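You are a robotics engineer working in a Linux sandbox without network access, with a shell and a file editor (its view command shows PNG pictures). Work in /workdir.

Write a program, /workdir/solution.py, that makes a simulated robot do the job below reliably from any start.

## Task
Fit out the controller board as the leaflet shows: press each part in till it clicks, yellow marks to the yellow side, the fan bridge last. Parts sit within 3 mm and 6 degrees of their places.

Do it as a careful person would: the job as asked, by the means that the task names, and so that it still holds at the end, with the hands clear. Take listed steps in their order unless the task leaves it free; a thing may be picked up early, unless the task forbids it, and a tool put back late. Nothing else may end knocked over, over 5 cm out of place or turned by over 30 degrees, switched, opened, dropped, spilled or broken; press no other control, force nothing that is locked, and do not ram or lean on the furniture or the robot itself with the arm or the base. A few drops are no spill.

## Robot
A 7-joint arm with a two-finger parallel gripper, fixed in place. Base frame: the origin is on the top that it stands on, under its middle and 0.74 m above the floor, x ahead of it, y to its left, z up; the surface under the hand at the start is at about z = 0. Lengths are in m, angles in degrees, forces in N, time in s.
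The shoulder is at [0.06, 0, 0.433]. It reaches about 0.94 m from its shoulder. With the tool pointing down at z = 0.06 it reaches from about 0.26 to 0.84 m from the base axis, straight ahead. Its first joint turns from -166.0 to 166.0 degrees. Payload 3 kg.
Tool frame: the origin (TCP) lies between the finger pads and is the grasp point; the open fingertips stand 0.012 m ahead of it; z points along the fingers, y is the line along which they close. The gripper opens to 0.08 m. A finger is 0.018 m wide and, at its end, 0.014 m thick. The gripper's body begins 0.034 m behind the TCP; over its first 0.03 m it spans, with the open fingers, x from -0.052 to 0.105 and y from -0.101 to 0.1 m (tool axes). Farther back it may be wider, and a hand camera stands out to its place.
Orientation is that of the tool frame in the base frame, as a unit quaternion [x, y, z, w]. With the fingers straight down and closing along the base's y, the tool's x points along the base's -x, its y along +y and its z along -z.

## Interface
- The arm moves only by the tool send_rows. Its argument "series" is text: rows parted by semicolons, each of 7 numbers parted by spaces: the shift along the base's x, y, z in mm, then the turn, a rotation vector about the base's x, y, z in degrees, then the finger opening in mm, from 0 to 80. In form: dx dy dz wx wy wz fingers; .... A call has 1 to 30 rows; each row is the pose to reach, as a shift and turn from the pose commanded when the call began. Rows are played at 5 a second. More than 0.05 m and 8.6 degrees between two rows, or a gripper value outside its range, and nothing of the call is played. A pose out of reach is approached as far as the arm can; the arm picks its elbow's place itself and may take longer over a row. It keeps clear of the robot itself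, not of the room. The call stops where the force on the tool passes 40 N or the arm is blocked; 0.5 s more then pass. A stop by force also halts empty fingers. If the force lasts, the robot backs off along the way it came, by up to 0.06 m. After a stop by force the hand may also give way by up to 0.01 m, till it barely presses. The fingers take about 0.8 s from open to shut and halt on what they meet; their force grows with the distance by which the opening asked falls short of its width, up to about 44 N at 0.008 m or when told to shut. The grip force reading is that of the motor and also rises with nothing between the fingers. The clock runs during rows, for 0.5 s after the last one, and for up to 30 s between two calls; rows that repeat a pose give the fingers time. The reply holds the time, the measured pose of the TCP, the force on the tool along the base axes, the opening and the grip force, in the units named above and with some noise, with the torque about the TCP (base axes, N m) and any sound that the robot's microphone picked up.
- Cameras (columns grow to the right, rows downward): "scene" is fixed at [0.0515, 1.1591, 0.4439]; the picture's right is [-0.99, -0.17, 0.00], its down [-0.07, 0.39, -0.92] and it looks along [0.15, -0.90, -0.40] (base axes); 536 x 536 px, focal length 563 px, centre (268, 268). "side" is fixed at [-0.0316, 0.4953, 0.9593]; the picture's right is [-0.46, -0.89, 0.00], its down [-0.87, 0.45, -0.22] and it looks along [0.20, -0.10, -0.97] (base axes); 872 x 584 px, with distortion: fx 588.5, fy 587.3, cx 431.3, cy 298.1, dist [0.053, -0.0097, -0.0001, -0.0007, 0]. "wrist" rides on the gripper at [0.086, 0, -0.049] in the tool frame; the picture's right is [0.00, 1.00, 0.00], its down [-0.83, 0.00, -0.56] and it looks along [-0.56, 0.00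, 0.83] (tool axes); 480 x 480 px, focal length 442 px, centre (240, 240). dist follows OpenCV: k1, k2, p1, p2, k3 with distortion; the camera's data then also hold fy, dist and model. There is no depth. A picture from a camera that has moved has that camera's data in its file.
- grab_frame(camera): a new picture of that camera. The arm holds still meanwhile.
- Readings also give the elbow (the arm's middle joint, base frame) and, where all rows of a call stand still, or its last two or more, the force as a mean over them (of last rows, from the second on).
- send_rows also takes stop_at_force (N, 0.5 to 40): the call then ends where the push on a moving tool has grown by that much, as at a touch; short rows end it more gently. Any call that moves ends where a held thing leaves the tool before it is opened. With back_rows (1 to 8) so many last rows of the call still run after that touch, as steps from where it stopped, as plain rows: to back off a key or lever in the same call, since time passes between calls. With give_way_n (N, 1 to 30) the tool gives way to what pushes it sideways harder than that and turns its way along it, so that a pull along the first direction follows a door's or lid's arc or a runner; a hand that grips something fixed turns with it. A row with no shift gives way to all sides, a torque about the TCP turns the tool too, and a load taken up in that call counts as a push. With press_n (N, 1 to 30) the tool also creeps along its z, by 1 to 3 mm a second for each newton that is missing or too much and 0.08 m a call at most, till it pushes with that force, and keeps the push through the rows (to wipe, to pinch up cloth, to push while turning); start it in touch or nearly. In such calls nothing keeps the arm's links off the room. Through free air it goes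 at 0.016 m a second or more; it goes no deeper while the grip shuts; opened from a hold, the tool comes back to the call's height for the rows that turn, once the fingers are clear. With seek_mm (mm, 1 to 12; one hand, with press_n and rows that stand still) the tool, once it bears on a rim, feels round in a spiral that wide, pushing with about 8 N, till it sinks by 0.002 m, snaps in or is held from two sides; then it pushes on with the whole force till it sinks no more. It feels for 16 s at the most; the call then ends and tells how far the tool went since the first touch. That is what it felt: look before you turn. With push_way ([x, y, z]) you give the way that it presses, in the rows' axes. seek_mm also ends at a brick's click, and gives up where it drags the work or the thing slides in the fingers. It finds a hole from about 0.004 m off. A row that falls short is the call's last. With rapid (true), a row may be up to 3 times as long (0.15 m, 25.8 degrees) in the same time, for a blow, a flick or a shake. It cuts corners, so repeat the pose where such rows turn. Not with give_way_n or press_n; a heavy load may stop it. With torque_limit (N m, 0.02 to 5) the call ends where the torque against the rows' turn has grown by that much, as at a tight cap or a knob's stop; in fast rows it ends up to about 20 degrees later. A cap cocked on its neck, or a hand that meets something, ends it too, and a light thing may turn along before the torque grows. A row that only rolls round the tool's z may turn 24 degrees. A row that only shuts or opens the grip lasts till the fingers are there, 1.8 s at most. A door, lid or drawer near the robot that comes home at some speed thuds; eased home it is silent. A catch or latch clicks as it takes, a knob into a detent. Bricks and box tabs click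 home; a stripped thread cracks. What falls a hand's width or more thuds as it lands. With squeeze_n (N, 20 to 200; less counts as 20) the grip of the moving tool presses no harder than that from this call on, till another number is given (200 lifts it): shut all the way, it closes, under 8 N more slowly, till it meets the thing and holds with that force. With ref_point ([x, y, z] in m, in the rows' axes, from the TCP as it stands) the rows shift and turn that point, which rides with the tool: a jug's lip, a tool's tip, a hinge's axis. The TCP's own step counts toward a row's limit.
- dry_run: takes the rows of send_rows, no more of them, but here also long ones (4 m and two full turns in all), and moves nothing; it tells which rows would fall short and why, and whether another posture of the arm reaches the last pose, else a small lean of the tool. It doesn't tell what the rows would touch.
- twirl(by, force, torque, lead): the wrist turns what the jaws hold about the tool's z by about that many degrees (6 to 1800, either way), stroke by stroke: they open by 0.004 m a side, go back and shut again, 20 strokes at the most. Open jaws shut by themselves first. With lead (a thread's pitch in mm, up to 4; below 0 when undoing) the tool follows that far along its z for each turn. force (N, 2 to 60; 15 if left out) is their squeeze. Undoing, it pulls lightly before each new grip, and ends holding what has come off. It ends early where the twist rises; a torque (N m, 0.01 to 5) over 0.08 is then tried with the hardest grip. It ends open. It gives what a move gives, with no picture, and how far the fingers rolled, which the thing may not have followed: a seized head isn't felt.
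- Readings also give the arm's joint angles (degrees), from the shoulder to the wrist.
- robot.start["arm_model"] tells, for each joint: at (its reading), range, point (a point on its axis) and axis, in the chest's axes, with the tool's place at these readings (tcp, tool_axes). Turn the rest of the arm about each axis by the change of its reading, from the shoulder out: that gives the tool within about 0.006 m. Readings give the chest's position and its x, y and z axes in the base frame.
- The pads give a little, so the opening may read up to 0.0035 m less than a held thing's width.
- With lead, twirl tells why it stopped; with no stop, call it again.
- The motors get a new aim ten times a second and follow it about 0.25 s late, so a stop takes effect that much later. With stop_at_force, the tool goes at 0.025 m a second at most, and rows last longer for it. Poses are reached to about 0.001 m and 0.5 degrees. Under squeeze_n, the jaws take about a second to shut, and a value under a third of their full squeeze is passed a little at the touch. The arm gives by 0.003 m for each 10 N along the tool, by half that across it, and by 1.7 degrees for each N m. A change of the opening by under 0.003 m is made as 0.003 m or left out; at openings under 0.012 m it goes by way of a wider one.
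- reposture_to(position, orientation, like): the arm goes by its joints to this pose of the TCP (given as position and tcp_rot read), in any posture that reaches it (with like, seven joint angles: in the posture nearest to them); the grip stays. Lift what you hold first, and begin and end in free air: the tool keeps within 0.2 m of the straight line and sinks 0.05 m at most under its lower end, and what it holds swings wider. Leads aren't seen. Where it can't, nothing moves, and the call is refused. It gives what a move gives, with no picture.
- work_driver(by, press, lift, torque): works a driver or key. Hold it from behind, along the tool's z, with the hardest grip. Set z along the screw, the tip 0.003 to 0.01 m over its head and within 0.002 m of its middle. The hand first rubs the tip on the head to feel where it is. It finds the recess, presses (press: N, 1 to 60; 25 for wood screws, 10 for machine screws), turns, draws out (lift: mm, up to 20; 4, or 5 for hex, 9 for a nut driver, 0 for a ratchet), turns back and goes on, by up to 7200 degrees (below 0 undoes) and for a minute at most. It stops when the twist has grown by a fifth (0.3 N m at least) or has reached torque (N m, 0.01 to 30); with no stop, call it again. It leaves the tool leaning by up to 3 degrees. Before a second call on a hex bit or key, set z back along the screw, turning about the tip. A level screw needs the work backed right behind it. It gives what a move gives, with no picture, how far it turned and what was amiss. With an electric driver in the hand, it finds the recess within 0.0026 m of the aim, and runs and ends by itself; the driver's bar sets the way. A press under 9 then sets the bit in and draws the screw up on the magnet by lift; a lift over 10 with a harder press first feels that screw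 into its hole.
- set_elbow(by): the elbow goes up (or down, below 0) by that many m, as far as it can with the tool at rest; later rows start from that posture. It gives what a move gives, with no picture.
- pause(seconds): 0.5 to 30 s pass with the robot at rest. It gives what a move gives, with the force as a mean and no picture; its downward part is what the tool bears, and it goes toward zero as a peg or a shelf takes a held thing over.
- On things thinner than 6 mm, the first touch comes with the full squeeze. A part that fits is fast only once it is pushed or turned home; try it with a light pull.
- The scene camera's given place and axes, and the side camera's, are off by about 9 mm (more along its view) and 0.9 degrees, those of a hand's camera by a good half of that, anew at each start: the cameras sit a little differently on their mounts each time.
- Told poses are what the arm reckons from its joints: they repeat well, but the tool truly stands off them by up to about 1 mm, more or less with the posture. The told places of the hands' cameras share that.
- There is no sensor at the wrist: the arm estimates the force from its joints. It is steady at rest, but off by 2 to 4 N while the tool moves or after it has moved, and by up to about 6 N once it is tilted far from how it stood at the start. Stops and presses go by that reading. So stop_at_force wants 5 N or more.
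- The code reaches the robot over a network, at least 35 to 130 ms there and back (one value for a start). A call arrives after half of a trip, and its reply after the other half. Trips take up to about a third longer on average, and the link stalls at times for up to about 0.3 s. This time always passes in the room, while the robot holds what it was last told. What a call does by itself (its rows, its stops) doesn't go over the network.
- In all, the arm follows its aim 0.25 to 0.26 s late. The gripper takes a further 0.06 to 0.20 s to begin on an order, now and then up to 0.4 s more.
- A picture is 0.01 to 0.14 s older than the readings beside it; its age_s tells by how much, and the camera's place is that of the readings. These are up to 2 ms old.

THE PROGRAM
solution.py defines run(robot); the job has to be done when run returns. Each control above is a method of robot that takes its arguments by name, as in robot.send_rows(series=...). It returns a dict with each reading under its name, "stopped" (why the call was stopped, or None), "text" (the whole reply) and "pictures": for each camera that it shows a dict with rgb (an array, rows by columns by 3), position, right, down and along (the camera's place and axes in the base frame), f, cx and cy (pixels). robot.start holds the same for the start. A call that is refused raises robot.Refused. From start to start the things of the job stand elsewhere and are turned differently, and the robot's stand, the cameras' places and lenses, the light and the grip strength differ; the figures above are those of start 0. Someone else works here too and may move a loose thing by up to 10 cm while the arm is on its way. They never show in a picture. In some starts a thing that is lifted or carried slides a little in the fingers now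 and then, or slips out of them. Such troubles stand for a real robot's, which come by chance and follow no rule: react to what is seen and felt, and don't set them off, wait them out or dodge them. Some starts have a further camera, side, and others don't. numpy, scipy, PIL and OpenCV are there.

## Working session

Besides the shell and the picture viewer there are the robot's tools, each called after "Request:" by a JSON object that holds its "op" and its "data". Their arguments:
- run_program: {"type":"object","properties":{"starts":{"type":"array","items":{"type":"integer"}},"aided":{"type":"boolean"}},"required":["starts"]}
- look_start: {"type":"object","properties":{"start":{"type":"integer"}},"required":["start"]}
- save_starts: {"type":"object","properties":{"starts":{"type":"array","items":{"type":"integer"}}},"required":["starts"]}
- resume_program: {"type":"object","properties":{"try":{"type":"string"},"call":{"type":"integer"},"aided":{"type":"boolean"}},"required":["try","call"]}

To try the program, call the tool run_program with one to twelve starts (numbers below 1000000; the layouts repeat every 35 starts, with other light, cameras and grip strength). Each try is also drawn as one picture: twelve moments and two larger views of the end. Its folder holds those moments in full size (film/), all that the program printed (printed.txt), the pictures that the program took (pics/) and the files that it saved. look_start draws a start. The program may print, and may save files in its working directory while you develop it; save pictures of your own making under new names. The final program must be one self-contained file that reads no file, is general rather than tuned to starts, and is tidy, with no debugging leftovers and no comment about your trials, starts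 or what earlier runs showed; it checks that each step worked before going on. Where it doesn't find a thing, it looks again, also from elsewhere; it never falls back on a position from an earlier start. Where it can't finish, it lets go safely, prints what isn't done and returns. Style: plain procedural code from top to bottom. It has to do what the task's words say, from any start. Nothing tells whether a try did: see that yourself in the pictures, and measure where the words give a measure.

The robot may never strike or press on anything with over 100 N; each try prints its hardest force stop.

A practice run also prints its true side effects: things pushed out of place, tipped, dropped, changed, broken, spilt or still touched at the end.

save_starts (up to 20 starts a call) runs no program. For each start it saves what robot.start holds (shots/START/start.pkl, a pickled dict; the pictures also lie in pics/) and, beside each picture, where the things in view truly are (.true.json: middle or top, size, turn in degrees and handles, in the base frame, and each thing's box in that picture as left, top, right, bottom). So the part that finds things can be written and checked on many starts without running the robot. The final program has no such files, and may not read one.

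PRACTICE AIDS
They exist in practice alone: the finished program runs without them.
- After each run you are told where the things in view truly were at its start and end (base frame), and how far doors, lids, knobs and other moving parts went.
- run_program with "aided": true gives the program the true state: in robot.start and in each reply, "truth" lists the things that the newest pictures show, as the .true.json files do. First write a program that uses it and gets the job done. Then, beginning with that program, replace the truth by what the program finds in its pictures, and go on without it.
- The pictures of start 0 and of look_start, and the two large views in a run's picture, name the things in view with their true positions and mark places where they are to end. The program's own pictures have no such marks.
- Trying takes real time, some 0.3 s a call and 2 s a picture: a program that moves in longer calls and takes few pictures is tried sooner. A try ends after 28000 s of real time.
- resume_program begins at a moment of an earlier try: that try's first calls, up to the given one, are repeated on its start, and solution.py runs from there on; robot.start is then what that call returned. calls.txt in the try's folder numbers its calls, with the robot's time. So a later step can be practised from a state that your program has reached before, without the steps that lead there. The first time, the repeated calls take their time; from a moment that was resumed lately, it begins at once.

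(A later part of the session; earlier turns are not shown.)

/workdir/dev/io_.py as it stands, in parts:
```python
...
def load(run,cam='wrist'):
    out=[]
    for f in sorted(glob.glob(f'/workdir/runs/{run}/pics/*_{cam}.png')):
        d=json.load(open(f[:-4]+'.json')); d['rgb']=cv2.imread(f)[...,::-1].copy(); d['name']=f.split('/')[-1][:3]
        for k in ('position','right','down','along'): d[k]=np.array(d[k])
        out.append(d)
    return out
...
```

```bash
cd /workdir; cat src/s7_search.py
```

```text
# ------------------------------------------------------------------------------------------------- finding the parts

SIGHTS = sphere_points(260)
RANDOM = np.random.default_rng(0)


def skin(kind, sight):
    """Samples of the faces and edges that show from one direction: point, evidence layer and weight of each."""
    model, faces, edges = kind.model, 110, 70
    eye = pose(frame_along(-sight), kind.middle + 12 * kind.radius * sight)
    corners = apply(invert(eye), kind.corners)
    low, high = corners[:, :2].min(0) * 1.08, corners[:, :2].max(0) * 1.08
    spots = low + (high - low) * (np.arange(6 * faces)[:, None] * [0.754878, 0.56984] % 1)
    rays = np.c_[spots / (12 * kind.radius), np.ones(len(spots))] @ eye[:3, :3].T
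    depths, boxes, _ = cast(model, eye[:3, 3], rays)
    hits = np.resize(np.nonzero(boxes >= 0)[0], faces)
    area = np.prod(high - low) * (boxes >= 0).mean()
    canvas = Record(focal=36 * kind.radius, centre=400, relief=None, hidden=np.zeros((800, 800), np.uint8))
    shown = visible_edges(model, canvas, invert(eye))[0]
    picks = shown[np.linspace(0, len(shown) - 1, edges).astype(int)]
    return np.r_[np.c_[eye[:3, 3] + depths[hits, None] * rays[hits], model.colours[boxes[hits]], [area / faces] * faces],
                 np.c_[model.edges[picks], [EDGE] * edges, [0.3 * area / edges] * edges]]


def prepare_kinds():
    for name, kind in KINDS.items():
        kind.name, kind.model = name, make_model(kind.boxes, 2.5 if name == 'fan bridge' else 1.2)
        kind.corners = box_corners(solids(kind.body + kind.pins)).reshape(-1, 3)
        kind.middle = (kind.corners.min(0) + kind.corners.max(0)) / 2
        kind.radius = float(length(kind.corners - kind.middle).max())
        kind.skins = np.array([skin(kind, sight) for sight in SIGHTS], np.float32)
        kind.rests = np.array([np.eye(4), spin(180)] + [spin(y=-tilt) @ spin(z=way) for tilt, way in kind.lying])
        kind.turns = np.concatenate([all_round(kind.rests, 6), all_round(invert(pose(frame_along(sphere_points(110)))), 20)])
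        kind.grips = None


def all_round(frames, step):
    return (spin(z=np.arange(0, 360, step))[:, None] @ frames).reshape(-1, 4, 4)


def blot_out(view, part):
    frames, halves = part_solids(part)
    paint(view.relief, view, apply(invert(camera_of(view)), box_corners((frames, halves + 1))), 999)


def among(picture, parts, boxes=slice(None)):
    """The picture with a relief: at each pixel, the height below which these parts or the board's boxes hide things."""
    evidence_of(picture)
    view = Record(**{**vars(picture), 'relief': np.full(picture.hidden.shape, -3, np.float32)})
    for corners, low, high in zip(apply(seen_from(picture, world.board), BOARD.corners[boxes]), BOARD.low, BOARD.high):
        paint(view.relief, view, [corners], (low[2] + high[2]) / 2 - 2)
        paint(view.relief, view, [corners[1::2]], high[2] - 1)
    for part in parts:
        blot_out(view, part)
    return view


def skins_seen(kind, seen):
    return kind.skins[((invert(seen)[:, :3, 3] - kind.middle) @ SIGHTS.T).argmax(1)]


def merits(kind, poses, pictures):
    """How well the pictures bear out each pose: the mean over the pictures of evidence times area."""
    total = np.zeros(len(poses))
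    for picture in pictures:
        seen = seen_from(picture, poses).astype(np.float32)
        samples, evidence, camera = skins_seen(kind, seen), evidence_of(picture), camera_of(picture).astype(np.float32)
        points = samples[..., :3] @ np.swapaxes(seen[:, :3, :3], 1, 2) + seen[:, None, :3, 3]
        column, row = np.clip(project(picture, points) + 0.5, 0, evidence.shape[1] - 1).astype(np.int32).T
        shown = (points @ camera[2, :3] + camera[2, 3]).T > picture.relief[row, column]
        total += (evidence[samples[..., 3].T.astype(np.int32), row, column] * samples[..., 4].T * shown).sum(0)
    return total / 50 / len(pictures)


def support_heights(point):
    """The least and the greatest height at which a thing near this point can rest."""
    x, y, _ = apply(invert(world.board), point)
    near = ((BOARD.low[:, :2] - 14 < (x, y)) & (BOARD.high[:, :2] + 14 > (x, y))).all(1)
    floor = PCB_TOP if abs(x) < 95 and abs(y) < 58 else KIT_TOP * (abs(x) < 280 and abs(y - 10) < 90)
    return floor, BOARD.high[near, 2].max(initial=0)


def guesses_at(kind, spot):
    """Poses of a part, turned every way and resting on something, that put its colour on a spot of a picture."""
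    camera, (floor, ceiling) = camera_of(spot.picture), support_heights(spot.point)
    turns = pose(position=spot.point) @ kind.turns
    samples = skins_seen(kind, seen_from(spot.picture, turns))
    weights = np.isin(samples[..., 3], spot.layers) * samples[..., 4]
    if kind.radius > 50 and spot.area < 2600:
        weights = weights * (samples[..., 0] > 0)
    shows = weights.sum(1) > 0.3 * min(spot.area, weights.sum(1).max())
    turns = kind.turns[shows]
    anchors = (samples[shows, :, :3] * weights[shows, :, None]).sum(1) / weights[shows].sum(1)[:, None]
    turns = turns @ pose(position=-anchors)
    bottom, ray = apply(turns, kind.corners)[..., 2].min(1, initial=0), spot.point - camera[:3, 3]
    levels = sorted({floor, max(floor, min(ceiling, KIT_TOP)), ceiling if ceiling > HOLDER_TOP else floor})
    return np.concatenate([pose(position=camera[:3, 3] + ray * (level - bottom - camera[2, 3])[:, None] / ray[2]) @ turns
                           for level in levels])


def distinct(kind, poses, values, count, apart):
    """The best poses whose corners lie that far from each other's."""
    corners, chosen, values = apply(poses, kind.corners[:8]), [], values.copy()
    while len(chosen) < count and values.max() > -np.inf:
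        chosen.append(values.argmax())
        values[length(corners - corners[chosen[-1]]).mean(1) < apart] = -np.inf
    return poses[chosen]


def unrest(kind, poses):
    """The angle between each pose and the nearest in which such a part can rest."""
    return np.degrees(np.arccos(np.minimum(1, (poses[..., 2, :3] @ kind.rests[:, 2, :3].T).max(-1))))


def search(kind, guesses, pictures, count, leaning):
    """Improves the best guesses by ever smaller random steps, which change their lean only if that is asked for. Gives
    the poses and their merits, best first."""
    floor, ceiling = support_heights(apply(guesses[0], kind.middle))
    scale = np.repeat([0.7, 65 / kind.radius], 3) * [1, 1, 1, leaning, leaning, 1]

    def judged(poses):
        bottom = apply(poses, kind.corners)[..., 2].min(1)
        astray = np.maximum(0, abs(bottom - np.clip(bottom, floor - 1, ceiling)) - 2)
        return merits(kind, poses, pictures) - 0.2 * kind.radius * astray ** 2

    guesses = guesses[np.argsort(-judged(guesses))[:400]]
    guesses = (pose(position=2 * np.r_[[(0, 0, 0)], CORNERS])[:, None] @ guesses).reshape(-1, 4, 4)
    poses = distinct(kind, guesses, judged(guesses), 4 * count, 0.4 * kind.radius)
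    for size in (2, 1.6, 1.3, 1, 0.8, 0.6, 0.45, 0.3):
        steps = RANDOM.normal(size=(len(poses), 50, 6)) * size * scale
        steps[:, 0] = 0
        centres = pose(position=apply(poses, kind.middle))
        trials = centres[:, None] @ nudge(steps) @ (invert(centres) @ poses)[:, None]
        values = judged(trials.reshape(-1, 4, 4)).reshape(len(poses), -1)
        poses = distinct(kind, trials[np.arange(len(poses)), values.argmax(1)], values.max(1),
                         count * (2 if size > 1 else 1), 0.3 * kind.radius)
    return poses, judged(poses)


def showing(pictures, point, margin):
    """The pictures in which a point shows with some room round it."""
    chosen = []
    for picture in pictures:
        at = apply(invert(camera_of(picture)), point)
        column, row = np.clip(project(picture, at + margin * CORNERS), 0, len(picture.hidden) - 1).astype(int).T
        chosen += [picture] if at[2] > 50 and not picture.hidden[row, column].any() else []
    return chosen


def spots_in(picture, colours):
    """Patches of the given colours in a picture: where they lie and how large they are."""
    layers = [COLOUR_NAMES.index(colour) for colour in colours]
    mask = ((evidence_of(picture)[layers].max(0) > 22) & (picture.relief < 999)).astype(np.uint8)
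    mask = cv2.morphologyEx(cv2.morphologyEx(mask, cv2.MORPH_OPEN, np.ones((2, 2))), cv2.MORPH_CLOSE, np.ones((4, 4)))
    _, _, stats, middles = cv2.connectedComponentsWithStats(mask)
    low, high = on_level(picture, middles[1:], 18), on_level(picture, middles[1:], 38)
    points = np.where((abs(apply(invert(world.board), high)[:, :2]) < (108, 70)).all(1, keepdims=True), high, low)
    areas = stats[1:, 4] * (apply(invert(camera_of(picture)), points)[:, 2] / picture.focal) ** 2
    return [Record(picture=picture, point=point, area=area, layers=layers) for point, area in zip(points, areas)]


def likely_spots(pictures, kind, colours):
    """One spot for each place where the colours could belong to such a part, the largest first."""
    least, most = (500, 9000) if kind.radius > 50 else (8, 800)
    spots = [spot for picture in pictures for spot in spots_in(picture, colours) if least < spot.area < most]
    chosen = []
    for spot in sorted(spots, key=lambda spot: -spot.area):
        if all(length(spot.point - other.point) > 0.9 * kind.radius for other in chosen):
            chosen.append(spot)
    return chosen


def middle_of(part):
    return apply(part.pose, part.kind.middle)


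def new_part(kind, poses, merit, views):
    """A part at the first of these poses. It is sure once it has been seen closely."""
    return Record(kind=kind, pose=poses[0], others=poses, merit=merit, score=merit, views=views, sure=False,
                  seated=False)


def candidates(kind, pictures, colours, allowed):
    """The best poses of such a part, resting or leaning, at each allowed spot of the colours."""
    found = []
    for spot in [spot for spot in likely_spots(pictures, kind, colours) if allowed(spot.point)][:10]:
        views, guesses = showing(pictures, spot.point, 6)[:4] or [spot.picture], guesses_at(kind, spot)
        resting = guesses[unrest(kind, guesses) < 1]
        if len(resting):
            poses, values = joined(search(kind, resting, views, 3, False), search(kind, guesses, views, 2, True))
            found.append(new_part(kind, poses[np.argsort(-values)], values.max(), views))
    return found


def relay_in_holder(pictures, allowed):
    """The relay has its holder's colour, so there it's known by its edges alone."""
    kind, frame = KINDS['relay'], world.board @ shift(*[place[1:] for place in HOLDERS if place[0] == 'relay'][0], HOLDER_TOP)
    views = showing(pictures, frame[:3, 3], 12)
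    if not views or not allowed(frame[:3, 3]):
        return []
    frame, quality = fit_edges(kind.model, views, frame, [0.7, 0.7, 0.3, 1, 1, 1], [2, 1.5, 1])
    note('  holder q %.2f' % quality) #D
    return [new_part(kind, frame[None], 600 * quality, views)] if quality > 0.17 else []


def on_table(point):
    """Whether a point lies where parts may lie: near the kit and before the leaflet."""
    x, y, _ = apply(invert(world.board), point)
    along, behind, _ = apply(invert(world.leaflet), point)
    return abs(x) < 540 and -300 < y < 300 and (behind < 5 or abs(along) > 240)


def overlap(part, blocks):
    """How deep the part's body reaches into these boxes."""
    body = solids(part.kind.body)
    return -min(clearance(part.pose[None], (body[0][i:i + 1], body[1][i:i + 1]), blocks, 0)[0] for i in range(len(body[0])))


def identify(pictures, names, known, allowed, expected=None):
    """The parts of the named kinds that show beside the known ones. Those with a strong colour come first; what is left
    of yellow, gold and grey may then be a radio, a relay or a driver on its head. With an expected part, the pictures
    are close ones of it."""
    vivid = [(name, [KINDS[name].sign]) for name in KINDS if KINDS[name].sign in COLOUR_NAMES[VIVID]]
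    faint = [(name, ['yellow', 'gold']) for name in ('radio', 'relay', 'blue driver', 'red driver')]
    parts, views = [], [among(picture, known) for picture in pictures]
    for searches in (vivid, faint + [('relay', ['slate'])], []):
        found = [part for name, colours in searches if name in names
                 for part in candidates(KINDS[name], views, colours, allowed)]
        if not searches and 'relay' in names:
            found = relay_in_holder(views, allowed)
        if expected and searches is vivid and expected.kind.sign in COLOUR_NAMES[VIVID]:
            poses, values = search(expected.kind, expected.pose[None], views, 2, True)
            found.append(new_part(expected.kind, poses, values[0], views))
            found[-1].others = np.concatenate([poses, expected.pose[None]])
        found = [part for part in found if part.merit > 10]
        for part in found if expected else []:
            sharpen(part)
            part.score += 30 * (part.kind is expected.kind)
            twins = [KINDS[name] for name in sorted(names) if KINDS[name].body == part.kind.body]
            part.kind = max(twins, key=lambda kind: merits(kind, part.pose[None], part.views)[0], default=part.kind)
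        for part in sorted(found, key=lambda part: -part.score):
            blocks = joined(world.furniture[0], *map(part_solids, known + parts))
            if not searches or merits(part.kind, part.pose[None], part.views)[0] > max(10, part.merit / 2) and (
                    part.merit > 80 or overlap(part, blocks) < 4):
                parts.append(part)
                for view in views:
                    blot_out(view, part)
    return parts


def settle(part):
    """Where a part is about in one of its resting poses, on the table, on the kit or in a holder, makes that exact."""
    kind, middle = part.kind, middle_of(part)
    up = kind.rests[(kind.rests[:, 2, :3] @ part.pose[2, :3]).argmax(), 2, :3]
    swing_by = np.degrees(np.cross(part.pose[:3, :3] @ up, [0, 0, 1]))
    rested = pose(turn(swing_by), middle) @ pose(position=-middle) @ part.pose
    bottom, upright = apply(rested, kind.corners)[:, 2].min(), up[2] > 0.99
    holders = apply(world.board, [(x, y, HOLDER_TOP) for _, x, y in HOLDERS] + [(-185, 94, HOLDER_TOP)])
    held = upright and length(holders - rested[:3, 3]).min() < 10
    gap = rested[2, 3] - HOLDER_TOP if held else bottom - KIT_TOP * (bottom > KIT_TOP / 2)
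    supported = -4.5 < gap < (4.5 if held or support_heights(middle)[1] <= KIT_TOP + 1 else 3)
    if length(swing_by) < 7 and (supported or upright):
        part.pose = shift(z=-gap * supported) @ rested


def sharpen(part):
    """Fits the best poses of a part to the edges in close pictures and keeps the one that agrees best."""
    kind, views, reach = part.kind, part.views, [6, 4] * (part.kind.radius > 50) + [3, 2, 1.5, 1]

    def fitted(frames):
        fits = [fit_edges(kind.model, views, frame, [2, 2, 2, *[1 if unrest(kind, frame) < 1 else 6] * 2, 6], reach,
                          invert(frame) @ pose(position=apply(frame, kind.middle))) for frame in frames]
        poses, qualities = map(np.array, zip(*fits))
        values = merits(kind, poses, views)
        sunk = np.clip(support_heights(middle_of(part))[0] - apply(poses, kind.corners)[..., 2].min(1) - 3, 0, 3)
        return poses, qualities, values, values + kind.radius * (30 * qualities + 1.5 * (unrest(kind, poses) < 4) - sunk)

    first = fitted(part.others)
    poses, qualities, values, scores = joined(first, fitted(first[0][[first[3].argmax()]] @ spin(z=180)))
    best = scores.argmax()
    part.pose, part.merit, part.score = poses[best], values[best], scores[best]
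    part.sure = len(views) > 1 and qualities[best] > (0.12 if part.merit > 90 else 0.19)
    part.says = 'merit', values[best].round(), qualities[best].round(2) #D
    settle(part)


def others_than(part):
    return [other for other in world.parts if other is not part]


def wanted_kinds():
    """The kinds to look for: those of the steps still to do, but not the bridge while its place is known."""
    steps = STEPS[sum(part.seated for part in world.parts):]
    return {step[0] for step in steps} - {part.kind.name for part in world.parts if part.sure and part.kind.radius > 50}


def survey(pictures):
    """Finds the loose parts roughly. Those that have been seen closely are kept if they still show in their places."""
    for part in [part for part in world.parts if not part.seated]:
        views = [among(picture, []) for picture in showing(pictures, middle_of(part), 6)]
        if views and (not part.sure or merits(part.kind, part.pose[None], views)[0] < 20):
            world.parts.remove(part)
    for part in identify(pictures, wanted_kinds(), world.parts, on_table):
        part.views = None
        world.parts.append(part)
        note('  rough', part.kind.name, where(part.pose), round(part.merit)) #D


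def look_from_sides(point, count, distances, apart, taken=()):
    pictures = []
    for _ in range(count):
        picture = look_at(point, distances, [*taken, *pictures], apart, (34, 20, 48, 6, -8, 60))
        pictures += [picture] if picture else []
    return pictures


def recognise(pictures, part):
    """Finds a part and its neighbours anew in close pictures, and gives those found."""
    point, reach = middle_of(part), 110 if part.kind.radius > 50 else 55
    world.parts = [other for other in others_than(part) if other.seated or other.kind.radius > 50
                   or length(middle_of(other) - point) > 40 or len(showing(pictures, middle_of(other), 8)) < 2]
    known = [middle_of(other) for other in world.parts]

    def allowed(at):
        return length((at - point)[:2]) < reach and on_table(at) and all(length(at - other) > 12 for other in known)

    found = identify(pictures, wanted_kinds(), world.parts, allowed, part) if pictures else []
    for new in found:
        note('  seen', new.kind.name, where(new.pose), *new.says, '' if new.sure else 'UNSURE') #D
        keep(new.views, new, 'seen') #D
        new.views = None if new.sure else [Record(told=picture.told) for picture in pictures]
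        if new.sure or new.merit > 60:
            world.parts.append(new)
    return [new for new in found if new in world.parts]


def inspect(part):
    """Looks closely at a part from two sides, and from a third if it seems to lean. True if such a part is there."""
    point, distances = middle_of(part), (270, 240, 300) if part.kind.radius > 50 else (150, 180, 220)
    pictures = look_from_sides(point, 2, distances, 35, part.views or ())
    found = [new for new in recognise(pictures, part) if new.kind is part.kind]
    leaning = [new for new in found if new.sure and unrest(new.kind, new.pose) > 4]
    if leaning:
        pictures += look_from_sides(point, 1, distances, 35, pictures)
        found = [new for new in recognise(pictures, leaning[0]) if new.kind is part.kind]
    return bool(found)


def find_again(part):
    """Looks for a part that may have moved: closely where it was, and if it isn't there, round about."""
    if not inspect(part):
        note('! look around') #D
        survey(look_from_sides(middle_of(part), 3, (330, 290, 370), 25))


def find(name):
    """A loose part of this kind that has been seen closely. If none is known, looks at whatever might be one, then
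    over the whole table again."""
    for attempt in range(4):
        if attempt > 1:
            note('! overview') #D
            survey(overview(40 * (attempt - 2)))
        for part in sorted(world.parts, key=lambda part: (part.kind.name != name, -part.merit)) + [None]:
            ready = [other for other in world.parts if other.kind.name == name and other.sure and not other.seated]
            if ready:
                return min(ready, key=lambda other: tilt_of(other.pose))
            if part in world.parts and not part.sure and (part.kind.name == name or attempt and part.merit > 40):
                find_again(part) if part.kind.name == name and part.merit > 100 else inspect(part)
    return None


def track(part, view, turned, shifts, pivot, spread):
    """Finds a part near its expected pose in one picture, trying each of the turned poses with each of the shifts and
    then fitting edges about the pivot. Gives the pose and the quality of the fit."""
    kind, field, trials, values = part.kind, edge_field(view), [], []

    def worth(poses, edges):
        moved = length(apply(poses, kind.middle) - middle_of(part)) / 1.2
        angle = np.minimum(angle_between(poses, part.pose), 10) * kind.radius / 70
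        return merits(kind, poses, [view]) + kind.radius * (30 * edges - 0.7 * np.log1p(moved ** 2 + angle ** 2))

    for frame in turned:
        trials.append(pose(position=shifts) @ frame)
        index, _, normals = visible_edges(kind.model, view, seen_from(view, frame))
        pixels = project(view, apply(seen_from(view, trials[-1]), kind.model.edges[index]))
        column, row = np.clip(pixels + 0.5, 0, len(field) - 1).astype(int).transpose(2, 0, 1)
        values.append(worth(trials[-1], (field[row, column] * edge_weights(normals)).sum((1, 2)) / (len(index) + 10)))
    guesses = [part.pose, *distinct(kind, np.concatenate(trials), np.concatenate(values), 4, 1.5)]
    fits = [fit_edges(kind.model, [view], guess, spread, [2, 1.5, 1], invert(guess) @ pivot) for guess in guesses]
    poses, qualities = map(np.array, zip(*fits))
    best = worth(poses, qualities).argmax()
    TRACKED[:] = worth(poses, qualities).round(), qualities.round(2) #D
    return poses[best], qualities[best]
```

```bash
cd /workdir; cat src/s8_plans.py
```

```text
# ----------------------------------------------------------------------------------------------------------- planning

def grips_on(kind, limits, axis, cost):
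    """Tool poses in the part's frame that hold a box of it along one axis, each with a cost."""
    low, high = np.reshape(limits, (3, 2)).T
    closing, down = np.eye(3)[axis], np.array([0, 1, 0] if axis == 2 else [0, 0, -1])
    width, size = (high - low)[axis], (high - low) * (1 - closing)
    middle = pose(np.array([np.cross(closing, down), closing, down]).T, (low + high) / 2)
    turns = (middle @ spin(z=[0, 180])[:, None] @ spin(y=np.arange(-180, 180, 3))).reshape(-1, 4, 4)
    face = (low + high) / 2 + size * (np.arange(100)[:, None] * [0.819173, 0.671044, 0.5497] % 1 - 0.5)
    across, _, along = np.moveaxis(apply(invert(turns), face), 2, 0)
    depth, side = grid(np.arange(3, 20, 1.1), np.linspace(-1, 1, 9))
    x, z = side * (across.max(1, keepdims=True) + 2), along.min(1, keepdims=True) + depth - 12
    covered = (abs(across[:, None] - x[..., None]) < 9) & (abs(along[:, None] - z[..., None] - 2.5) < 9.5)
    area = covered.mean(2) * np.prod(size + closing)
    which, spot = np.nonzero(area > 12)
    poses = turns[which] @ shift(x[which, spot], 0, z[which, spot])
    free = clearance(poses, hand(width + 3), solids(kind.body + kind.pins), 2) > 1.3
    cost = cost + 40 / np.sqrt(area[which, spot]) + 0.05 * abs(x[which, spot])
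    return Record(width=width, axis=axis, turns=turns, which=which[free], poses=poses[free], cost=cost[free])


def grips(kind):
    if kind.grips is None:
        whole = np.c_[kind.corners.min(0), kind.corners.max(0)]
        if kind.radius > 50:
            faces = [(kind.body[0], 0, 0), (kind.body[0], 1, 2), ((30, 45, -9, 9, 9, 13), 1, 4),
                     ((-45, -30, -9, 9, 9, 13), 1, 4)]
        else:
            faces = [(limits, axis, axis + index) for index, limits in enumerate(kind.body) for axis in (0, 1)]
            faces.append((kind.body[0][:4] + tuple(whole[2]), 2, 7))
        kind.grips = [grips_on(kind, *face) for face in faces]
    return kind.grips


def cost_of_room(tools, opening, blocks):
    """A cost that grows as the hand comes close to things, and is infinite where it would touch them."""
    tips, body = clearance(tools, fingers(opening), blocks, 2), np.zeros(len(tools))
    body[tips > 0.3] = clearance(tools[tips > 0.3], HAND_BODY, blocks, 8)
    return np.where(body > 2, 1.2 * (2 - tips) + 0.6 * (8 - body) + 0.02 * (180 - tilt_of(tools)), np.inf)


def cost_of_reach(tools):
    """A cost that grows with awkward postures and near the robot's own body, and is infinite out of reach."""
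    able, joints = reachable(tools)
    spare = np.minimum(joints - world.arm.range[:, 0], world.arm.range[:, 1] - joints)
    cost = 0.06 * np.maximum(0, abs(joints[:, 2]) - 10) + 0.15 * np.maximum(0, 14 - spare).sum(1)
    return np.where(able, cost + 0.15 * (30 - clearance(tools, HAND_BODY, STAND, 30)), np.inf)


def lowest(frames, body):
    """The height of the lowest corner of a body in each frame."""
    return (frames[..., 2, :3] @ box_corners(body).reshape(-1, 3).T).min(-1) + frames[..., 2, 3]


def hover(tools):
    """The pose from which the tool comes in, and where the camera sees what the fingers are about to take."""
    return shift(z=22) @ tools @ shift(z=-22)


def picks(part, skews=(0,)):
    """The grips that can be taken where the part lies, in groups of the same width and opening. Where the faces lean,
    the hand may also lean less than they do. Grips that are skewed against the faces aren't firm."""
    blocks, groups, middle = obstacles(part), [], pose(position=middle_of(part))
    outline = apply(invert(middle) @ part.pose, part.kind.corners)
    for grip in grips(part.kind):
        closing = part.pose[:3, grip.axis]
        slope = np.degrees(np.arcsin(np.clip(closing[2], -1, 1)))
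        hinge = np.cross(closing, [0, 0, -1]) * np.sign(slope) / max(np.hypot(*closing[:2]), 1e-6)
        eases = sorted({0, min(abs(slope), 25) * (abs(slope) > 6)}) if abs(slope) < 55 else []
        for ease, skew in zip(*grid(eases, skews)):
            turned = spin(z=skew) @ pose(turn(ease * hinge))
            frame = middle @ turned @ invert(middle) @ part.pose
            width = 2 * abs(outline @ frame[:3, grip.axis]).max() if skew else grip.width
            reach = np.full(len(grip.turns), np.inf)
            steep = (tilt_of(frame @ grip.turns) > 112) & (width < 65)
            tools = frame @ grip.turns[steep] @ shift(z=-8)
            reach[steep] = np.maximum(cost_of_reach(tools), cost_of_reach(hover(tools)))
            index = np.nonzero(reach[grip.which] < np.inf)[0]
            index = index[lowest(frame @ grip.poses[index], hand(width)) > 0]
            for spare, extra in ((10, 0), (5, 3)):
                opening = max(13, width + spare + 0.25 * ease)
                cost = cost_of_room(frame @ grip.poses[index], opening, blocks) + extra + 0.15 * (ease + abs(skew))
                free = index[cost < np.inf]
                groups.append(Record(width=width, opening=opening, frame=frame, poses=grip.poses[free], firm=not skew,
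                                     cost=cost[cost < np.inf] + grip.cost[free] + reach[grip.which[free]]))
                index = index[cost == np.inf]
    return [group for group in groups if len(group.poses)]


def kit_places(part, next_tools, away_from):
    """Free places on the kit, turned every way, from which the hand can take the part again in the given ways."""
    size, blocks = part.kind.radius, obstacles(part)
    x, y, heading = grid(np.arange(-282, 283, 12), np.arange(-86, 107, 12), np.arange(0, 360, 15))
    places = world.board @ shift(x, y, KIT_TOP) @ spin(z=heading)
    if away_from is not None:
        places = places[length(places[:, :3, 3] - away_from) > 110 + size]
    plot = solids([(-24, 24, -size - 4, size + 4, 2, 30) if size > 50 else (-17, 17, -17, 17, 2, 30)])
    places = places[clearance(places, plot, blocks, 1) > 0]
    corners = abs(apply(invert(world.board) @ places, box_corners(plot)[0] * 0.7) - (0, 10, 0)).max(1)
    margin = np.minimum(300 - corners[:, 0], 110 - corners[:, 1])
    some = RANDOM.permutation(np.nonzero(margin > -3)[0])[:2500]
    places = places[some]
    cost = 0.004 * length(places[:, :3, 3] - middle_of(part)) + 0.15 * np.maximum(0, 10 - margin[some])
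    for tool in next_tools:
        cost = cost + cost_of_room(places @ tool, 52 if size > 50 else 38, blocks)
    places, cost = places[cost < np.inf], cost[cost < np.inf]
    cost = cost + cost_of_reach(places @ next_tools[0])
    return places[cost < np.inf], cost[cost < np.inf]


def slot_places(part):
    """Free places in the long slots of the drivers' holders from which the hand can take the part by its faces."""
    slots = [shift(x, y + row, HOLDER_TOP) for name, x, y in HOLDERS if 'driver' in name for row in SOCKETS[name][5]]
    places, blocks = (world.board @ np.array(slots)[:, None] @ spin(z=[0, 180])).reshape(-1, 4, 4), obstacles(part)
    places = places[clearance(shift(z=2) @ places, solids(part.kind.body), blocks, 1) > 0]
    tools = places @ shift(z=16) @ tool_pose(0, 0)
    cost = np.min([cost_of_room(tools @ spin(z=way), 15, blocks) + cost_of_reach(tools @ spin(z=way))
                   for way in (0, 180)], 0)
    return places[cost < np.inf], cost[cost < np.inf]


def set_down(kind, turns):
    """The turned poses moved so that the part's middle is over the origin and its lowest corner is at zero."""
    middles = apply(turns, kind.middle)
    return shift(-middles[:, 0], -middles[:, 1], -apply(turns, kind.corners)[..., 2].min(1)) @ turns


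def goals(part, seat, away_from):
    """What can be done with a part, the most useful first: to seat it, to stand it in the slot of an empty holder or on
    its pins, or to lay it down. Gives the purpose, places with their costs, and the part's poses at a place."""
    kind, tilt = part.kind, tilt_of(part.pose)
    if seat and (kind.slim or tilt < 40):
        places = world.board @ shift(*seat) @ spin(z=[0] if kind.keyed else [0, 180])
        yield 'seat', places, np.zeros(len(places)), np.eye(4)[None]
    if seat and kind.flat:
        yield ('slot', *slot_places(part), np.eye(4)[None])
    if kind.tipping:
        lean, way = grid(np.linspace(-1, 1, 5) * kind.tipping, (0, 90))
        yield ('stand', *kit_places(part, shift(z=26) @ tool_pose(np.array([0, 90]), 0), away_from),
               set_down(kind, spin(y=lean) @ spin(z=way)))
    tilts = tilt_of(kind.rests).round()
    for rest in sorted(set(tilts[(tilts > 0) & (tilts < max(tilt + 20, 110))] // 30)):
        turns = set_down(kind, kind.rests[tilts // 30 == rest])
        height = max(16.5, apply(turns[0], kind.middle)[2] + 6)
        again = shift(z=height) @ tool_pose(0, min(54, tilt_of(turns[0])))
        yield ('lay', *kit_places(part, again[None], away_from), turns)


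def released(width):
    """The opening that frees a thing of this width."""
    return max(13, width + 5)


def alike(first, second, angle=10, distance=15):
    return (angle_between(first, second) < angle) & (length((first - second)[..., :3, 3]) < distance)


def cost_of_failures(tools):
    """A cost for tool poses like those that have failed; after three failures it's infinite."""
    count = sum((alike(tools, failed) for failed in world.failures), np.zeros(len(tools)))
    return np.where(count < 3, 5 * count, np.inf)


def pairings(part, group, purpose, places, place_cost, turns):
    """The best ways to take the part by a grip of the group and bring it to a place."""
    grip, way = grid(np.arange(len(group.poses)), np.arange(len(turns)))
    tools, seating = turns[way] @ group.poses[grip], purpose in ('seat', 'slot')
    tips, body = lowest(tools, fingers(group.width)), lowest(tools, HAND_BODY)
    cost = (group.cost + cost_of_failures(group.frame @ group.poses))[grip]
    if seating:
        cost += 0.12 * (180 - tilt_of(tools)) + 5 * np.maximum(0, tools[:, 2, 0] - 0.3)
        fit = np.full(len(tools), group.firm and not (purpose == 'seat' and part.kind.flat and group.width > 8))
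    else:
        cost += 0.3 * np.maximum(0, 6 - body) + 1.2 * np.maximum(0, 2 - tips)
        same_side = turns[way, 2, :3] @ part.pose[2, :3] > 0.9
        cost += 0.3 * tilt_of(turns[way]) if purpose == 'stand' else 8 * world.laid * same_side
        fit = (tips > 0.3) & (body > -9) & (group.firm | same_side)
    fit &= tilt_of(tools) > 115
    pair, place = grid(np.nonzero(fit)[0][np.argsort(cost[fit])][:6000 if seating else 250], np.arange(len(places)))
    some = RANDOM.permutation(len(pair))[:6000]
    pair, place = pair[some], place[some]
    ends = places[place] @ tools[pair]
    total = cost[pair] + place_cost[place] + cost_of_failures(ends)
    total += cost_of_room(ends, released(group.width), obstacles(part))
    some = np.argsort(total)[:min(400, (total < np.inf).sum())]
    total[some] += cost_of_reach(hover(ends[some]))
    return [Record(part=part, purpose=purpose, cost=total[i], width=group.width, opening=group.opening, firm=group.firm,
                   pick=group.frame @ group.poses[grip[pair[i]]], grip=group.poses[grip[pair[i]]], place=ends[i],
                   goal=places[place[i]] @ turns[way[pair[i]]]) for i in some if total[i] < np.inf]


def passable(tool, width, opening, blocks):
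    """Whether the hand gets from this pose to its hover pose when open, and straight up when shut."""
    ways = straight(tool, hover(tool), 12), shift(z=[0, 9, 18]) @ tool
    gaps = [clearance(way, hand(apart), blocks, 2).min() for way, apart in zip(ways, (opening, width))]
    return min(gaps) > 0 and reachable(np.concatenate(ways))[0].all()


def best_plan(part, groups, seat, away_from=None):
    """The best move that brings the part nearer to its seat, or away from a point. None if there is none."""
    blocks = obstacles(part)
    for goal in goals(part, seat, away_from) if groups else []:
        barred = []
        for plan in sorted((plan for group in groups for plan in pairings(part, group, *goal)), key=lambda p: p.cost):
            ends = [(plan.place, released(plan.width))] + [(plan.pick, plan.opening)] * (not world.held)
            if len(barred) < 80 and not any(alike(tool, np.reshape(barred, (-1, 4, 4)), 4, 3).any() for tool, _ in ends):
                blocked = [tool for tool, opening in ends if not passable(tool, plan.width, opening, blocks)]
                if not blocked:
                    return plan
                barred += blocked
    return None


def plan_for(part, seat, away_from=None):
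    """A move for a part that lies loose, with a firm grip if possible. None if it can't be lifted."""
    gaps = clearance(shift(z=[0, 9, 18]) @ part.pose, solids(part.kind.body), obstacles(part), 1)
    if gaps[1:].min() < min(gaps[0], 0) - 1.5:
        return None
    return (best_plan(part, picks(part), seat, away_from)
            or best_plan(part, picks(part, np.r_[-49:0:7, 7:50:7]), seat, away_from))


def loose_parts_near(part, frame, reach):
    """The other loose parts that would be within reach of this one if it had this pose, the nearest first."""
    gaps = {other: clearance(frame[None], solids(part.kind.body), part_solids(other), reach)[0]
            for other in others_than(part) if not other.seated and (other.sure or other.merit > 20)}
    return sorted((other for other in gaps if gaps[other] < reach), key=gaps.get)


def in_the_way_of(part, seat):
    """A loose part without which, and those that lie nearer, this one could be moved. None if there is none."""
    everything = world.parts
    for other in loose_parts_near(part, part.pose, 130)[:4]:
        world.parts = others_than(other)
        if plan_for(part, seat):
            world.parts = everything
            return other
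    world.parts = everything
    return None
```

```bash
cd /workdir; cat src/s9_actions.py
```

```text
# ------------------------------------------------------------------------------------------------- handling the parts

def go_exactly(target):
    for _ in range(3):
        if not move(target, 12) or alike(target, tool_now(), 0.2, 0.35):
            break


def lower(depth, force, step=1.0):
    """Goes straight down by that depth or till the force has grown by that much. True if something was felt."""
    move(shift(z=-depth) @ tool_now(), step, stop_at_force=force)
    note('    lower %.1f' % depth, 'z %.2f' % tool_now()[2, 3], bool(world.reply['stopped'])) #D
    return bool(world.reply['stopped'])


def holding():
    return opening_now() > 2


def still_there(part, either_way):
    """Checks in a new picture that the part lies as expected, and corrects its place across the line of sight. Unless
    it may lie either way round, its yellow mark is checked too."""
    view, middle = among(take_picture(), others_than(part)), middle_of(part)
    sight = middle - camera_of(view)[:3, 3]
    pivot = pose(frame_along(sight / length(sight)), middle)
    x, y = grid(np.arange(-5, 5.1, 0.5), np.arange(-5, 5.1, 0.5))
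    frame, quality = track(part, view, part.pose @ spin(z=[0] if either_way else [0, 180]), np.c_[x, y] @ pivot[:3, :2].T,
                           pivot, [1, 1, 0.2, *np.array([1, 1, 2]) * min(1, 30 / part.kind.radius)])
    moved = apply(frame, part.kind.middle) - middle
    note('  check moved', moved.round(1), angle_between(frame, part.pose).round(), *TRACKED) #D
    keep([view], Record(kind=part.kind, pose=frame), 'check') #D
    if quality < 0.08 or length(moved) > (4.5 if quality > 0.15 else 3) or angle_between(frame, part.pose) > 12:
        return False
    part.pose = pose(position=moved) @ part.pose
    return True


def pick_up(plan):
    """Takes the part by the planned grip and lifts it a little. False if it isn't in the hand then."""
    part, offset = plan.part, invert(plan.part.pose) @ plan.pick
    if not travel(hover(plan.pick), plan.opening):
        return False
    either_way = plan.purpose != 'seat' or not part.kind.keyed
    if not still_there(part, either_way) and cost_of_failures(plan.pick[None])[0] == 0:
        return False
    target = part.pose @ offset
    room = lowest(target, fingers(plan.opening)) - apply(part.pose, part.kind.corners)[:, 2].min()
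    if move(shift(z=2) @ target, 8, stop_at_force=12):
        go_exactly(shift(z=-0.7 * (room < 1.5)) @ target)
        part.in_hand = pose(position=(invert(tool_now()) @ target)[:3, 3] * [1, 0, 1]) @ invert(plan.grip)
        width = set_fingers(0)
        note('  grip %.1f of %.1f' % (width, plan.width), 'room %.1f' % room, 'off', (tool_now() - target)[:3, 3].round(1)) #D
        plan.firm &= abs(width + 0.8 - plan.width) < 2.5
        if holding() and (plan.firm or plan.purpose not in ('seat', 'slot')):
            world.held = part
            move(shift(z=18) @ tool_now(), 6)
            return True
        set_fingers(max(plan.opening, width + 5))
    note('! no grip', (tool_now() - target)[:3, 3].round(1)) #D
    move(hover(target), 10)
    return False


def look_in_hand():
    """Measures in a new picture how the part sits between the fingers, and gives the picture."""
    part, picture = world.held, take_picture()
    view, pads = among(picture, []), invert(part.in_hand) @ shift(z=8)
    part.pose = picture.tool @ part.in_hand
    frame, quality = fit_edges(part.kind.model, [view], part.pose, [0.3, 0.4, 0.3, 0.5, 1, 0.5], [4, 3, 2, 1.5, 1], pads)
    d = invert(pads) @ invert(part.pose) @ frame @ pads; note('  in hand', d[:3, 3].round(1), turn_vector(d).round(1), 'q %.2f' % quality) #D
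    keep([view], Record(kind=part.kind, pose=frame), 'hand') #D
    if quality > 0.1:
        part.pose, part.in_hand = frame, invert(picture.tool) @ frame
    return picture


def seen_goal(picture, goal):
    """A place on the board, corrected so that the board round it agrees with the picture."""
    view = among(picture, world.parts, slice(0))
    guess, pivot = slide_onto_edges(BOARD, view, world.board, 10), invert(world.board) @ goal
    frame, quality = fit_edges(BOARD, [view], guess, [2, 2, 1.5, 0.3, 0.3, 0.4], [5, 3, 2, 1.5, 1], pivot)
    d = invert(goal) @ frame @ pivot; note('  board', d[:3, 3].round(1), turn_vector(d).round(1), 'q %.2f' % quality) #D
    keep([view], Record(kind=Record(model=BOARD, middle=pivot[:3, 3], radius=25, name='board'), pose=frame), 'board') #D
    return frame @ pivot if quality > 0.12 else goal


def let_go():
    part = world.held
    part.pose, part.sure, world.held = tool_now() @ part.in_hand, False, None
    set_fingers(released(opening_now() + 0.8))
    move(hover(tool_now()), 10)


def put_down(plan):
    """Lowers the part till it touches, and leaves it there. False if the hand has no room for that."""
    if plan.purpose == 'stand':
        look_in_hand()
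    if plan.purpose != 'back' and not fits(plan):
        return False
    if move(shift(z=5) @ plan.goal @ invert(world.held.in_hand), 4, stop_at_force=10):
        lower(11, 6, 0.7)
    let_go()
    return True


def dip_in(plan):
    """Dips the held part here and there across a holder's slot till it sinks in, and leaves it there. False if it
    doesn't sink in."""
    part, depth = world.held, -world.held.kind.corners[:, 2].min()
    look_in_hand()
    for aside in np.array([1, -0.4, 2.4, -1.8, 3.8]) * np.copysign(1, part.in_hand[2, 1]):
        if not fits(plan):
            break
        go_exactly(shift(z=depth + 2.5) @ plan.goal @ shift(y=aside) @ invert(part.in_hand))
        lower(depth + 2, 6, 0.7)
        note('  dipped at %.1f to %.1f' % (aside, height_over(plan.goal))) #D
        if height_over(plan.goal) < depth / 2:
            let_go()
            return True
        move(shift(z=depth + 3.5 - height_over(plan.goal)) @ tool_now())
    return False


def press_on(part, spot):
    """Presses with the shut fingertips on a spot of a part that is in its slot. Gives how far the spot then stands
    above its seated height: infinite if the part isn't felt there, and None if the hand can't get there."""
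    depth = -part.kind.corners[:, 2].min()
    tools = pose(position=apply(part.pose, spot)) @ tool_pose(np.arange(0, 360, 15), 0) @ shift(z=-12)
    cost = cost_of_room(tools, 0, obstacles(part)) + cost_of_reach(tools) + 0.02 * angle_between(tools, tool_now())
    tool, height = tools[cost.argmin()], np.inf
    if cost.min() == np.inf or not travel(shift(z=depth + 20) @ tool, 0):
        note('! no press') #D
        return None
    go_exactly(shift(z=depth + 3) @ tool)
    if lower(depth + 7, 6, 1.5) and -2 < (tool_now() - tool)[2, 3] < depth + 1.5:
        note('  touch at %.1f' % (tool_now() - tool)[2, 3]) #D
        lower(depth + 16, 34, 1.5)
        height = (tool_now() - tool)[2, 3]
    note('  pressed to %.1f' % (tool_now() - tool)[2, 3], 'clicks', world.clicks) #D
    move(shift(z=depth + 20) @ tool, 15)
    return height


def press_home(part):
    """Presses a part till it has clicked and is down. Without a click it counts only if it's all the way down."""
    spots = [(-85, 0, 13), (85, 0, 13)] if part.kind.radius > 50 else [(0, 0, part.kind.corners[:, 2].max())]
    for _ in range(3):
        heights = [height for height in (press_on(part, spot) for spot in spots) if height is not None]
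        if np.inf in heights:
            return False
        if world.clicks > 0 and max(heights, default=0) < 2.5:
            return True
    return max(heights, default=np.inf) < 1.5


def height_over(goal):
    return (tool_now() @ world.held.in_hand - goal)[2, 3]


def insert(plan):
    """Feels for the socket's slot with the held part and presses it home. False if it's still in the hand then."""
    part, depth = world.held, -world.held.kind.corners[:, 2].min()
    for twist in (0, 1, -1):
        go_exactly(shift(z=depth + 4) @ plan.goal @ invert(part.in_hand))
        if not holding():
            break
        goal, world.clicks = seen_goal(look_in_hand(), plan.goal), 0
        if not fits(plan):
            break
        go_exactly(shift(z=depth + 1.5) @ goal @ spin(z=twist * 50 / part.kind.radius) @ invert(part.in_hand))
        send(rows_text(tool_now(), np.array([tool_now()] * 10), 0), press_n=30, seek_mm=2.5, push_way=[0, 0, -1])
        note('  sought to', (invert(goal) @ tool_now() @ part.in_hand)[:3, 3].round(1), 'of', depth, 'clicks', world.clicks, 'width %.1f' % opening_now()) #D
        if holding() and (world.clicks > 0 or height_over(goal) < depth - 1.5):
            let_go()
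            part.pose = goal
            part.sure = part.seated = press_home(part)
            return True
        move(shift(z=max(4, depth + 4 - height_over(goal))) @ tool_now())
    return False


def fits(plan):
    """Whether the part is still held, and the hand has room at the planned place as the part sits in it now."""
    tools = (plan.goal @ invert(world.held.in_hand))[None]
    room = clearance(tools, hand(opening_now()), obstacles(world.held), 2)[0]
    return holding() and room > -1.5 and reachable(tools)[0][0]


def carry_out(plan, seat):
    """Brings the part to the planned place. If that fails, finds another for the grip as it is, or puts it back."""
    part, back = plan.part, Record(purpose='back', goal=plan.part.pose, firm=False)
    note('plan', part.kind.name, describe(plan), 't=%.0f' % world.reply['time_s']) #D
    if not pick_up(plan):
        world.failures.append(plan.pick)
    for attempt in range(4):
        if not world.held:
            break
        arrived = holding() and travel(shift(z=18) @ plan.goal @ invert(part.in_hand))
        deliver = {'seat': insert, 'slot': dip_in}.get(plan.purpose, put_down)
        if holding() and (arrived or plan is back) and deliver(plan):
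            break
        if holding():
            world.failures.append(plan.place)
            grip = Record(width=opening_now(), opening=0, frame=tool_now() @ part.in_hand, firm=True,
                          poses=invert(part.in_hand)[None], cost=np.zeros(1))
            plan = attempt < 2 and best_plan(part, [grip], None if plan.purpose == 'seat' else seat) or back
            note('! replan', 'back' if plan is back else describe(plan)) #D
        else:
            note('! dropped') #D
            part.pose, world.held = pose(position=[*tool_now()[:2, 3], KIT_TOP]), None
    if not part.seated:
        find_again(part)


def clear_away(other, place):
    """Looks closely at a loose part that is in the way and, if it's really there, takes it away from a place."""
    plan = other.sure and plan_for(other, None, place)
    if plan:
        carry_out(plan, None)
    else:
        inspect(other)


def fit(name, seat):
    """Brings a part of this kind into its seat, in as many moves as it takes."""
    world.failures, world.laid, seated = [], 0, world.board @ shift(*seat)
    for _ in range(16):
        part = find(name)
        if not part:
            return False
        plan = plan_for(part, seat)
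        hindered = plan and plan.purpose != 'seat' and tilt_of(part.pose) < 5
        others = loose_parts_near(part, seated, 70 if hindered else 8)
        if others:
            note('! by the seat:', others[0].kind.name, where(others[0].pose), others[0].sure) #D
            clear_away(others[0], seated[:3, 3])
        elif plan:
            carry_out(plan, seat)
            world.laid = (world.laid + 1) * (plan.purpose == 'lay')
            if part.seated:
                return True
        else:
            other = in_the_way_of(part, seat)
            note('! no plan for', name, where(part.pose), 'in the way', other and other.kind.name) #D
            if other:
                clear_away(other, middle_of(part))
            else:
                inspect(part)
    return False


def explore():
    """Finds the board, what stands round it, and the loose parts. False if the board isn't found."""
    pictures = learn_scene() or learn_scene()
    if not pictures:
        return False
    learn_white(pictures)
    foot = find_leaflet(pictures)
    world.leaflet = world.board @ shift(y=240) if foot is None else foot
    if foot is not None:
        world.furniture[1] = leaflet_solids(foot @ shift(y=-3), 215)
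    world.furniture.append(cloth_solids(pictures))
    dump(pictures) #D
    survey(pictures)
    return True


def run(robot):
    connect(robot)
    prepare_kinds()
    undone = list(STEPS)
    if explore():
        while undone and fit(undone[0][0], undone[0][1:]):
            undone.pop(0)
    move(shift(z=max(0, 200 - tool_now()[2, 3])) @ tool_now(), opening=80, stop_at_force=15)
    print('Not fitted: ' + ', '.join(step[0] for step in undone) if undone else 'All parts are fitted.')
```

```bash
cd /workdir; ls runs | tail -15; cat dev/lib.py; for s in 31 66 101 136 171 206; do python - <<E
import pickle
d=pickle.load(open('shots/$s/start.pkl','rb'))
print($s, d['pictures']['wrist']['f'], list(d['pictures']))
E
done
```

```text
034_start56
034_start57
034_start58
035_start48
035_start59
035_start60
035_start62
035_start63
035_start65
035_start66
035_start68
035_start69
035_start78
035_start89
035_start90
import glob,pickle,re,sys,time,os
for _f in sorted(glob.glob('/workdir/src/s*.py')): exec(compile(open(_f).read(),_f,'exec'))
from io_ import load,dataset
def note(*a): print(*a)
def keep(*a): pass
TRACKED=[0,0]
_rp=read_picture
def read_picture(shot,opening,position=None):
    axes=np.array([shot['right'],shot['down'],shot['along']]).T; keep_=world.reply
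    if position is None: position=(pose(axes,1000*np.array(shot['position']))@invert(CAMERA))[:3,3]/1000
    world.reply=dict(position=position,tcp_rot=[0,1,0,0],gripper_width=opening/1000); p=_rp(shot); world.reply=keep_; return p
def where(T): d=invert(world.board)@T; return '(%.1f %.1f %.1f) tilt %.0f'%(*d[:3,3],tilt_of(d))
import vis0
np.set_printoptions(precision=2,suppress=True,linewidth=200)
def truth(layout):
    blk=open('/workdir/all.txt').read().split('--- ')[1+layout%35].split('\n')[1:]; out=[]
    for l in blk:
        m=re.match(r'\s*(.*?) (\[.*?\]) (\[.*?\]) (\S+) (\S+) (\[.*?\])',l)
        if m: out.append(Record(name=m[1],p=1000*np.array(eval(m[2])),yaw=float(m[4]),tilt=float(m[5]),kind=([k for k in KINDS if all(w in m[1] for w in k.split())]+[None])[0]))
    return out
def setup(n):
    connect(Record(start=pickle.load(open(f'/workdir/shots/{n%35}/start.pkl','rb'))))
def survey_set(run):
    n=int(run.split('start')[1]); setup(n); s=pickle.load(open(f'/workdir/runs/{run}/scene.pkl','rb'))
    world.camera_error,world.board=s['error'],s['board']; P=[read_picture(v,80) for v in load(run)]
    world.furniture=[board_solids()]
    return [p for p in P if any(abs(p.told-t)[:3,:3].max()<0.003 and abs(p.told-t).max()<7 for t in s['told'])],truth(n),P
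def bgr(p,g=0.7): return (255*(np.clip(p.image,0,255)[...,::-1]/255.)**g).astype(np.uint8).copy()
def draw(im,p,model,T,col=(255,0,255),sc=1,o=(0,0)):
    for q in visible_edges(model,p,seen_from(p,T))[1]: cv2.circle(im,tuple(np.round(((q-o+0.5)*sc-0.5)*16).astype(int)),10,col,-1,cv2.LINE_AA,4)
def crop(p,model,T,mm=24,size=200,pt=None,edges=True):
    c=apply(seen_from(p,T),(model.low.min(0)+model.high.max(0))/2 if pt is None else pt); half=mm*p.focal/max(c[2],30); o=project(p,c)-half; sc=size/2/half
    im=cv2.warpAffine(bgr(p),np.float32([[sc,0,(0.5-o[0])*sc-0.5],[0,sc,(0.5-o[1])*sc-0.5]]),(size,size),flags=cv2.INTER_CUBIC)
    if edges: draw(im,p,model,T,sc=sc,o=o)
    return im
def text(im,s,y=12): cv2.putText(im,s,(2,y),0,0.42,(0,0,0),3); cv2.putText(im,s,(2,y),0,0.42,(255,255,255),1); return im
R14=sorted(os.path.basename(f) for f in glob.glob('/workdir/runs/014_*'))
def kinds():
    import hashlib,inspect
    s=open('/workdir/src/s7_search.py').read(); key=hashlib.md5((open('/workdir/src/s2_models.py').read()+s[:s.index('def skins_seen')]).encode()).hexdigest()[:8]; f=f'/tmp/kinds_{key}.pkl'
    if not os.path.exists(f): prepare_kinds(); pickle.dump(KINDS,open(f,'wb'))
    KINDS.update(pickle.load(open(f,'rb')))
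def kind_of(name): return KINDS[[k for k in KINDS if all(w in name for w in k.split())][0]]

def restore(run,i):
    """State at picture i of a run; gives (picture, the part in question)."""
    import json
    setup(int(run.split('start')[1])); st=pickle.load(open(f'/workdir/runs/{run}/state{i:03d}.pkl','rb'))
    parts=st.pop('parts'); vars(world).update(st); world.parts=[Record(**{**p,'kind':KINDS[p['kind']]}) for p in parts]
    world.held=([p for p in world.parts if p.held]+[None])[0]
    return picture_of(run,i),([p for p in world.parts if p.this]+[world.held])[0]
def picture_of(run,i):
    import json
    st=pickle.load(open(f'/workdir/runs/{run}/state{i:03d}.pkl','rb'))
    f=sorted(glob.glob(f'/workdir/runs/{run}/pics/*_wrist.png'),key=lambda f:int(os.path.basename(f).split('_')[0]))[1+i]
    d=json.load(open(f[:-4]+'.json')); d['rgb']=cv2.imread(f)[...,::-1].copy()
    assert length(1000*np.array(d['position'])-st['told'][:3,3])<7
    return read_picture(d,1000*st['reply']['gripper_width'],st['reply']['position'] if int(run[:3])>23 else None)
def sheet(ims,c=7):
    ims=list(ims); c=min(c,len(ims)); ims+=[ims[0]*0]*(-len(ims)%c)
    cv2.imwrite('/workdir/pics/a.png',np.vstack([np.hstack(ims[i:i+c]) for i in range(0,len(ims),c)]))
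def states(run,caller=None):
    for f in sorted(glob.glob(f'/workdir/runs/{run}/state*.pkl')):
        st=pickle.load(open(f,'rb'))
        if caller in (None,st['caller']): yield int(f[-7:-4]),st
def true_of(kind,point):
    c=[t for t in world.truth if all(w in t['name'] for w in kind.name.split())]
    return min(c,key=lambda t:length(1000*np.array(t['centre'])-point)) if c else None
def runs(*pre): return sorted(os.path.basename(f) for p in pre for f in glob.glob(f'/workdir/runs/{p}*'))
def short(kind): return ''.join(w[0] for w in kind.name.split())+kind.name.split()[-1][1]
31 442.5 ['scene', 'wrist', 'side']
66 442.5 ['scene', 'wrist', 'side']
101 442.5 ['scene', 'wrist', 'side']
136 442.5 ['scene', 'wrist', 'side']
171 442.5 ['scene', 'wrist', 'side']
206 442.5 ['scene', 'wrist', 'side']
```

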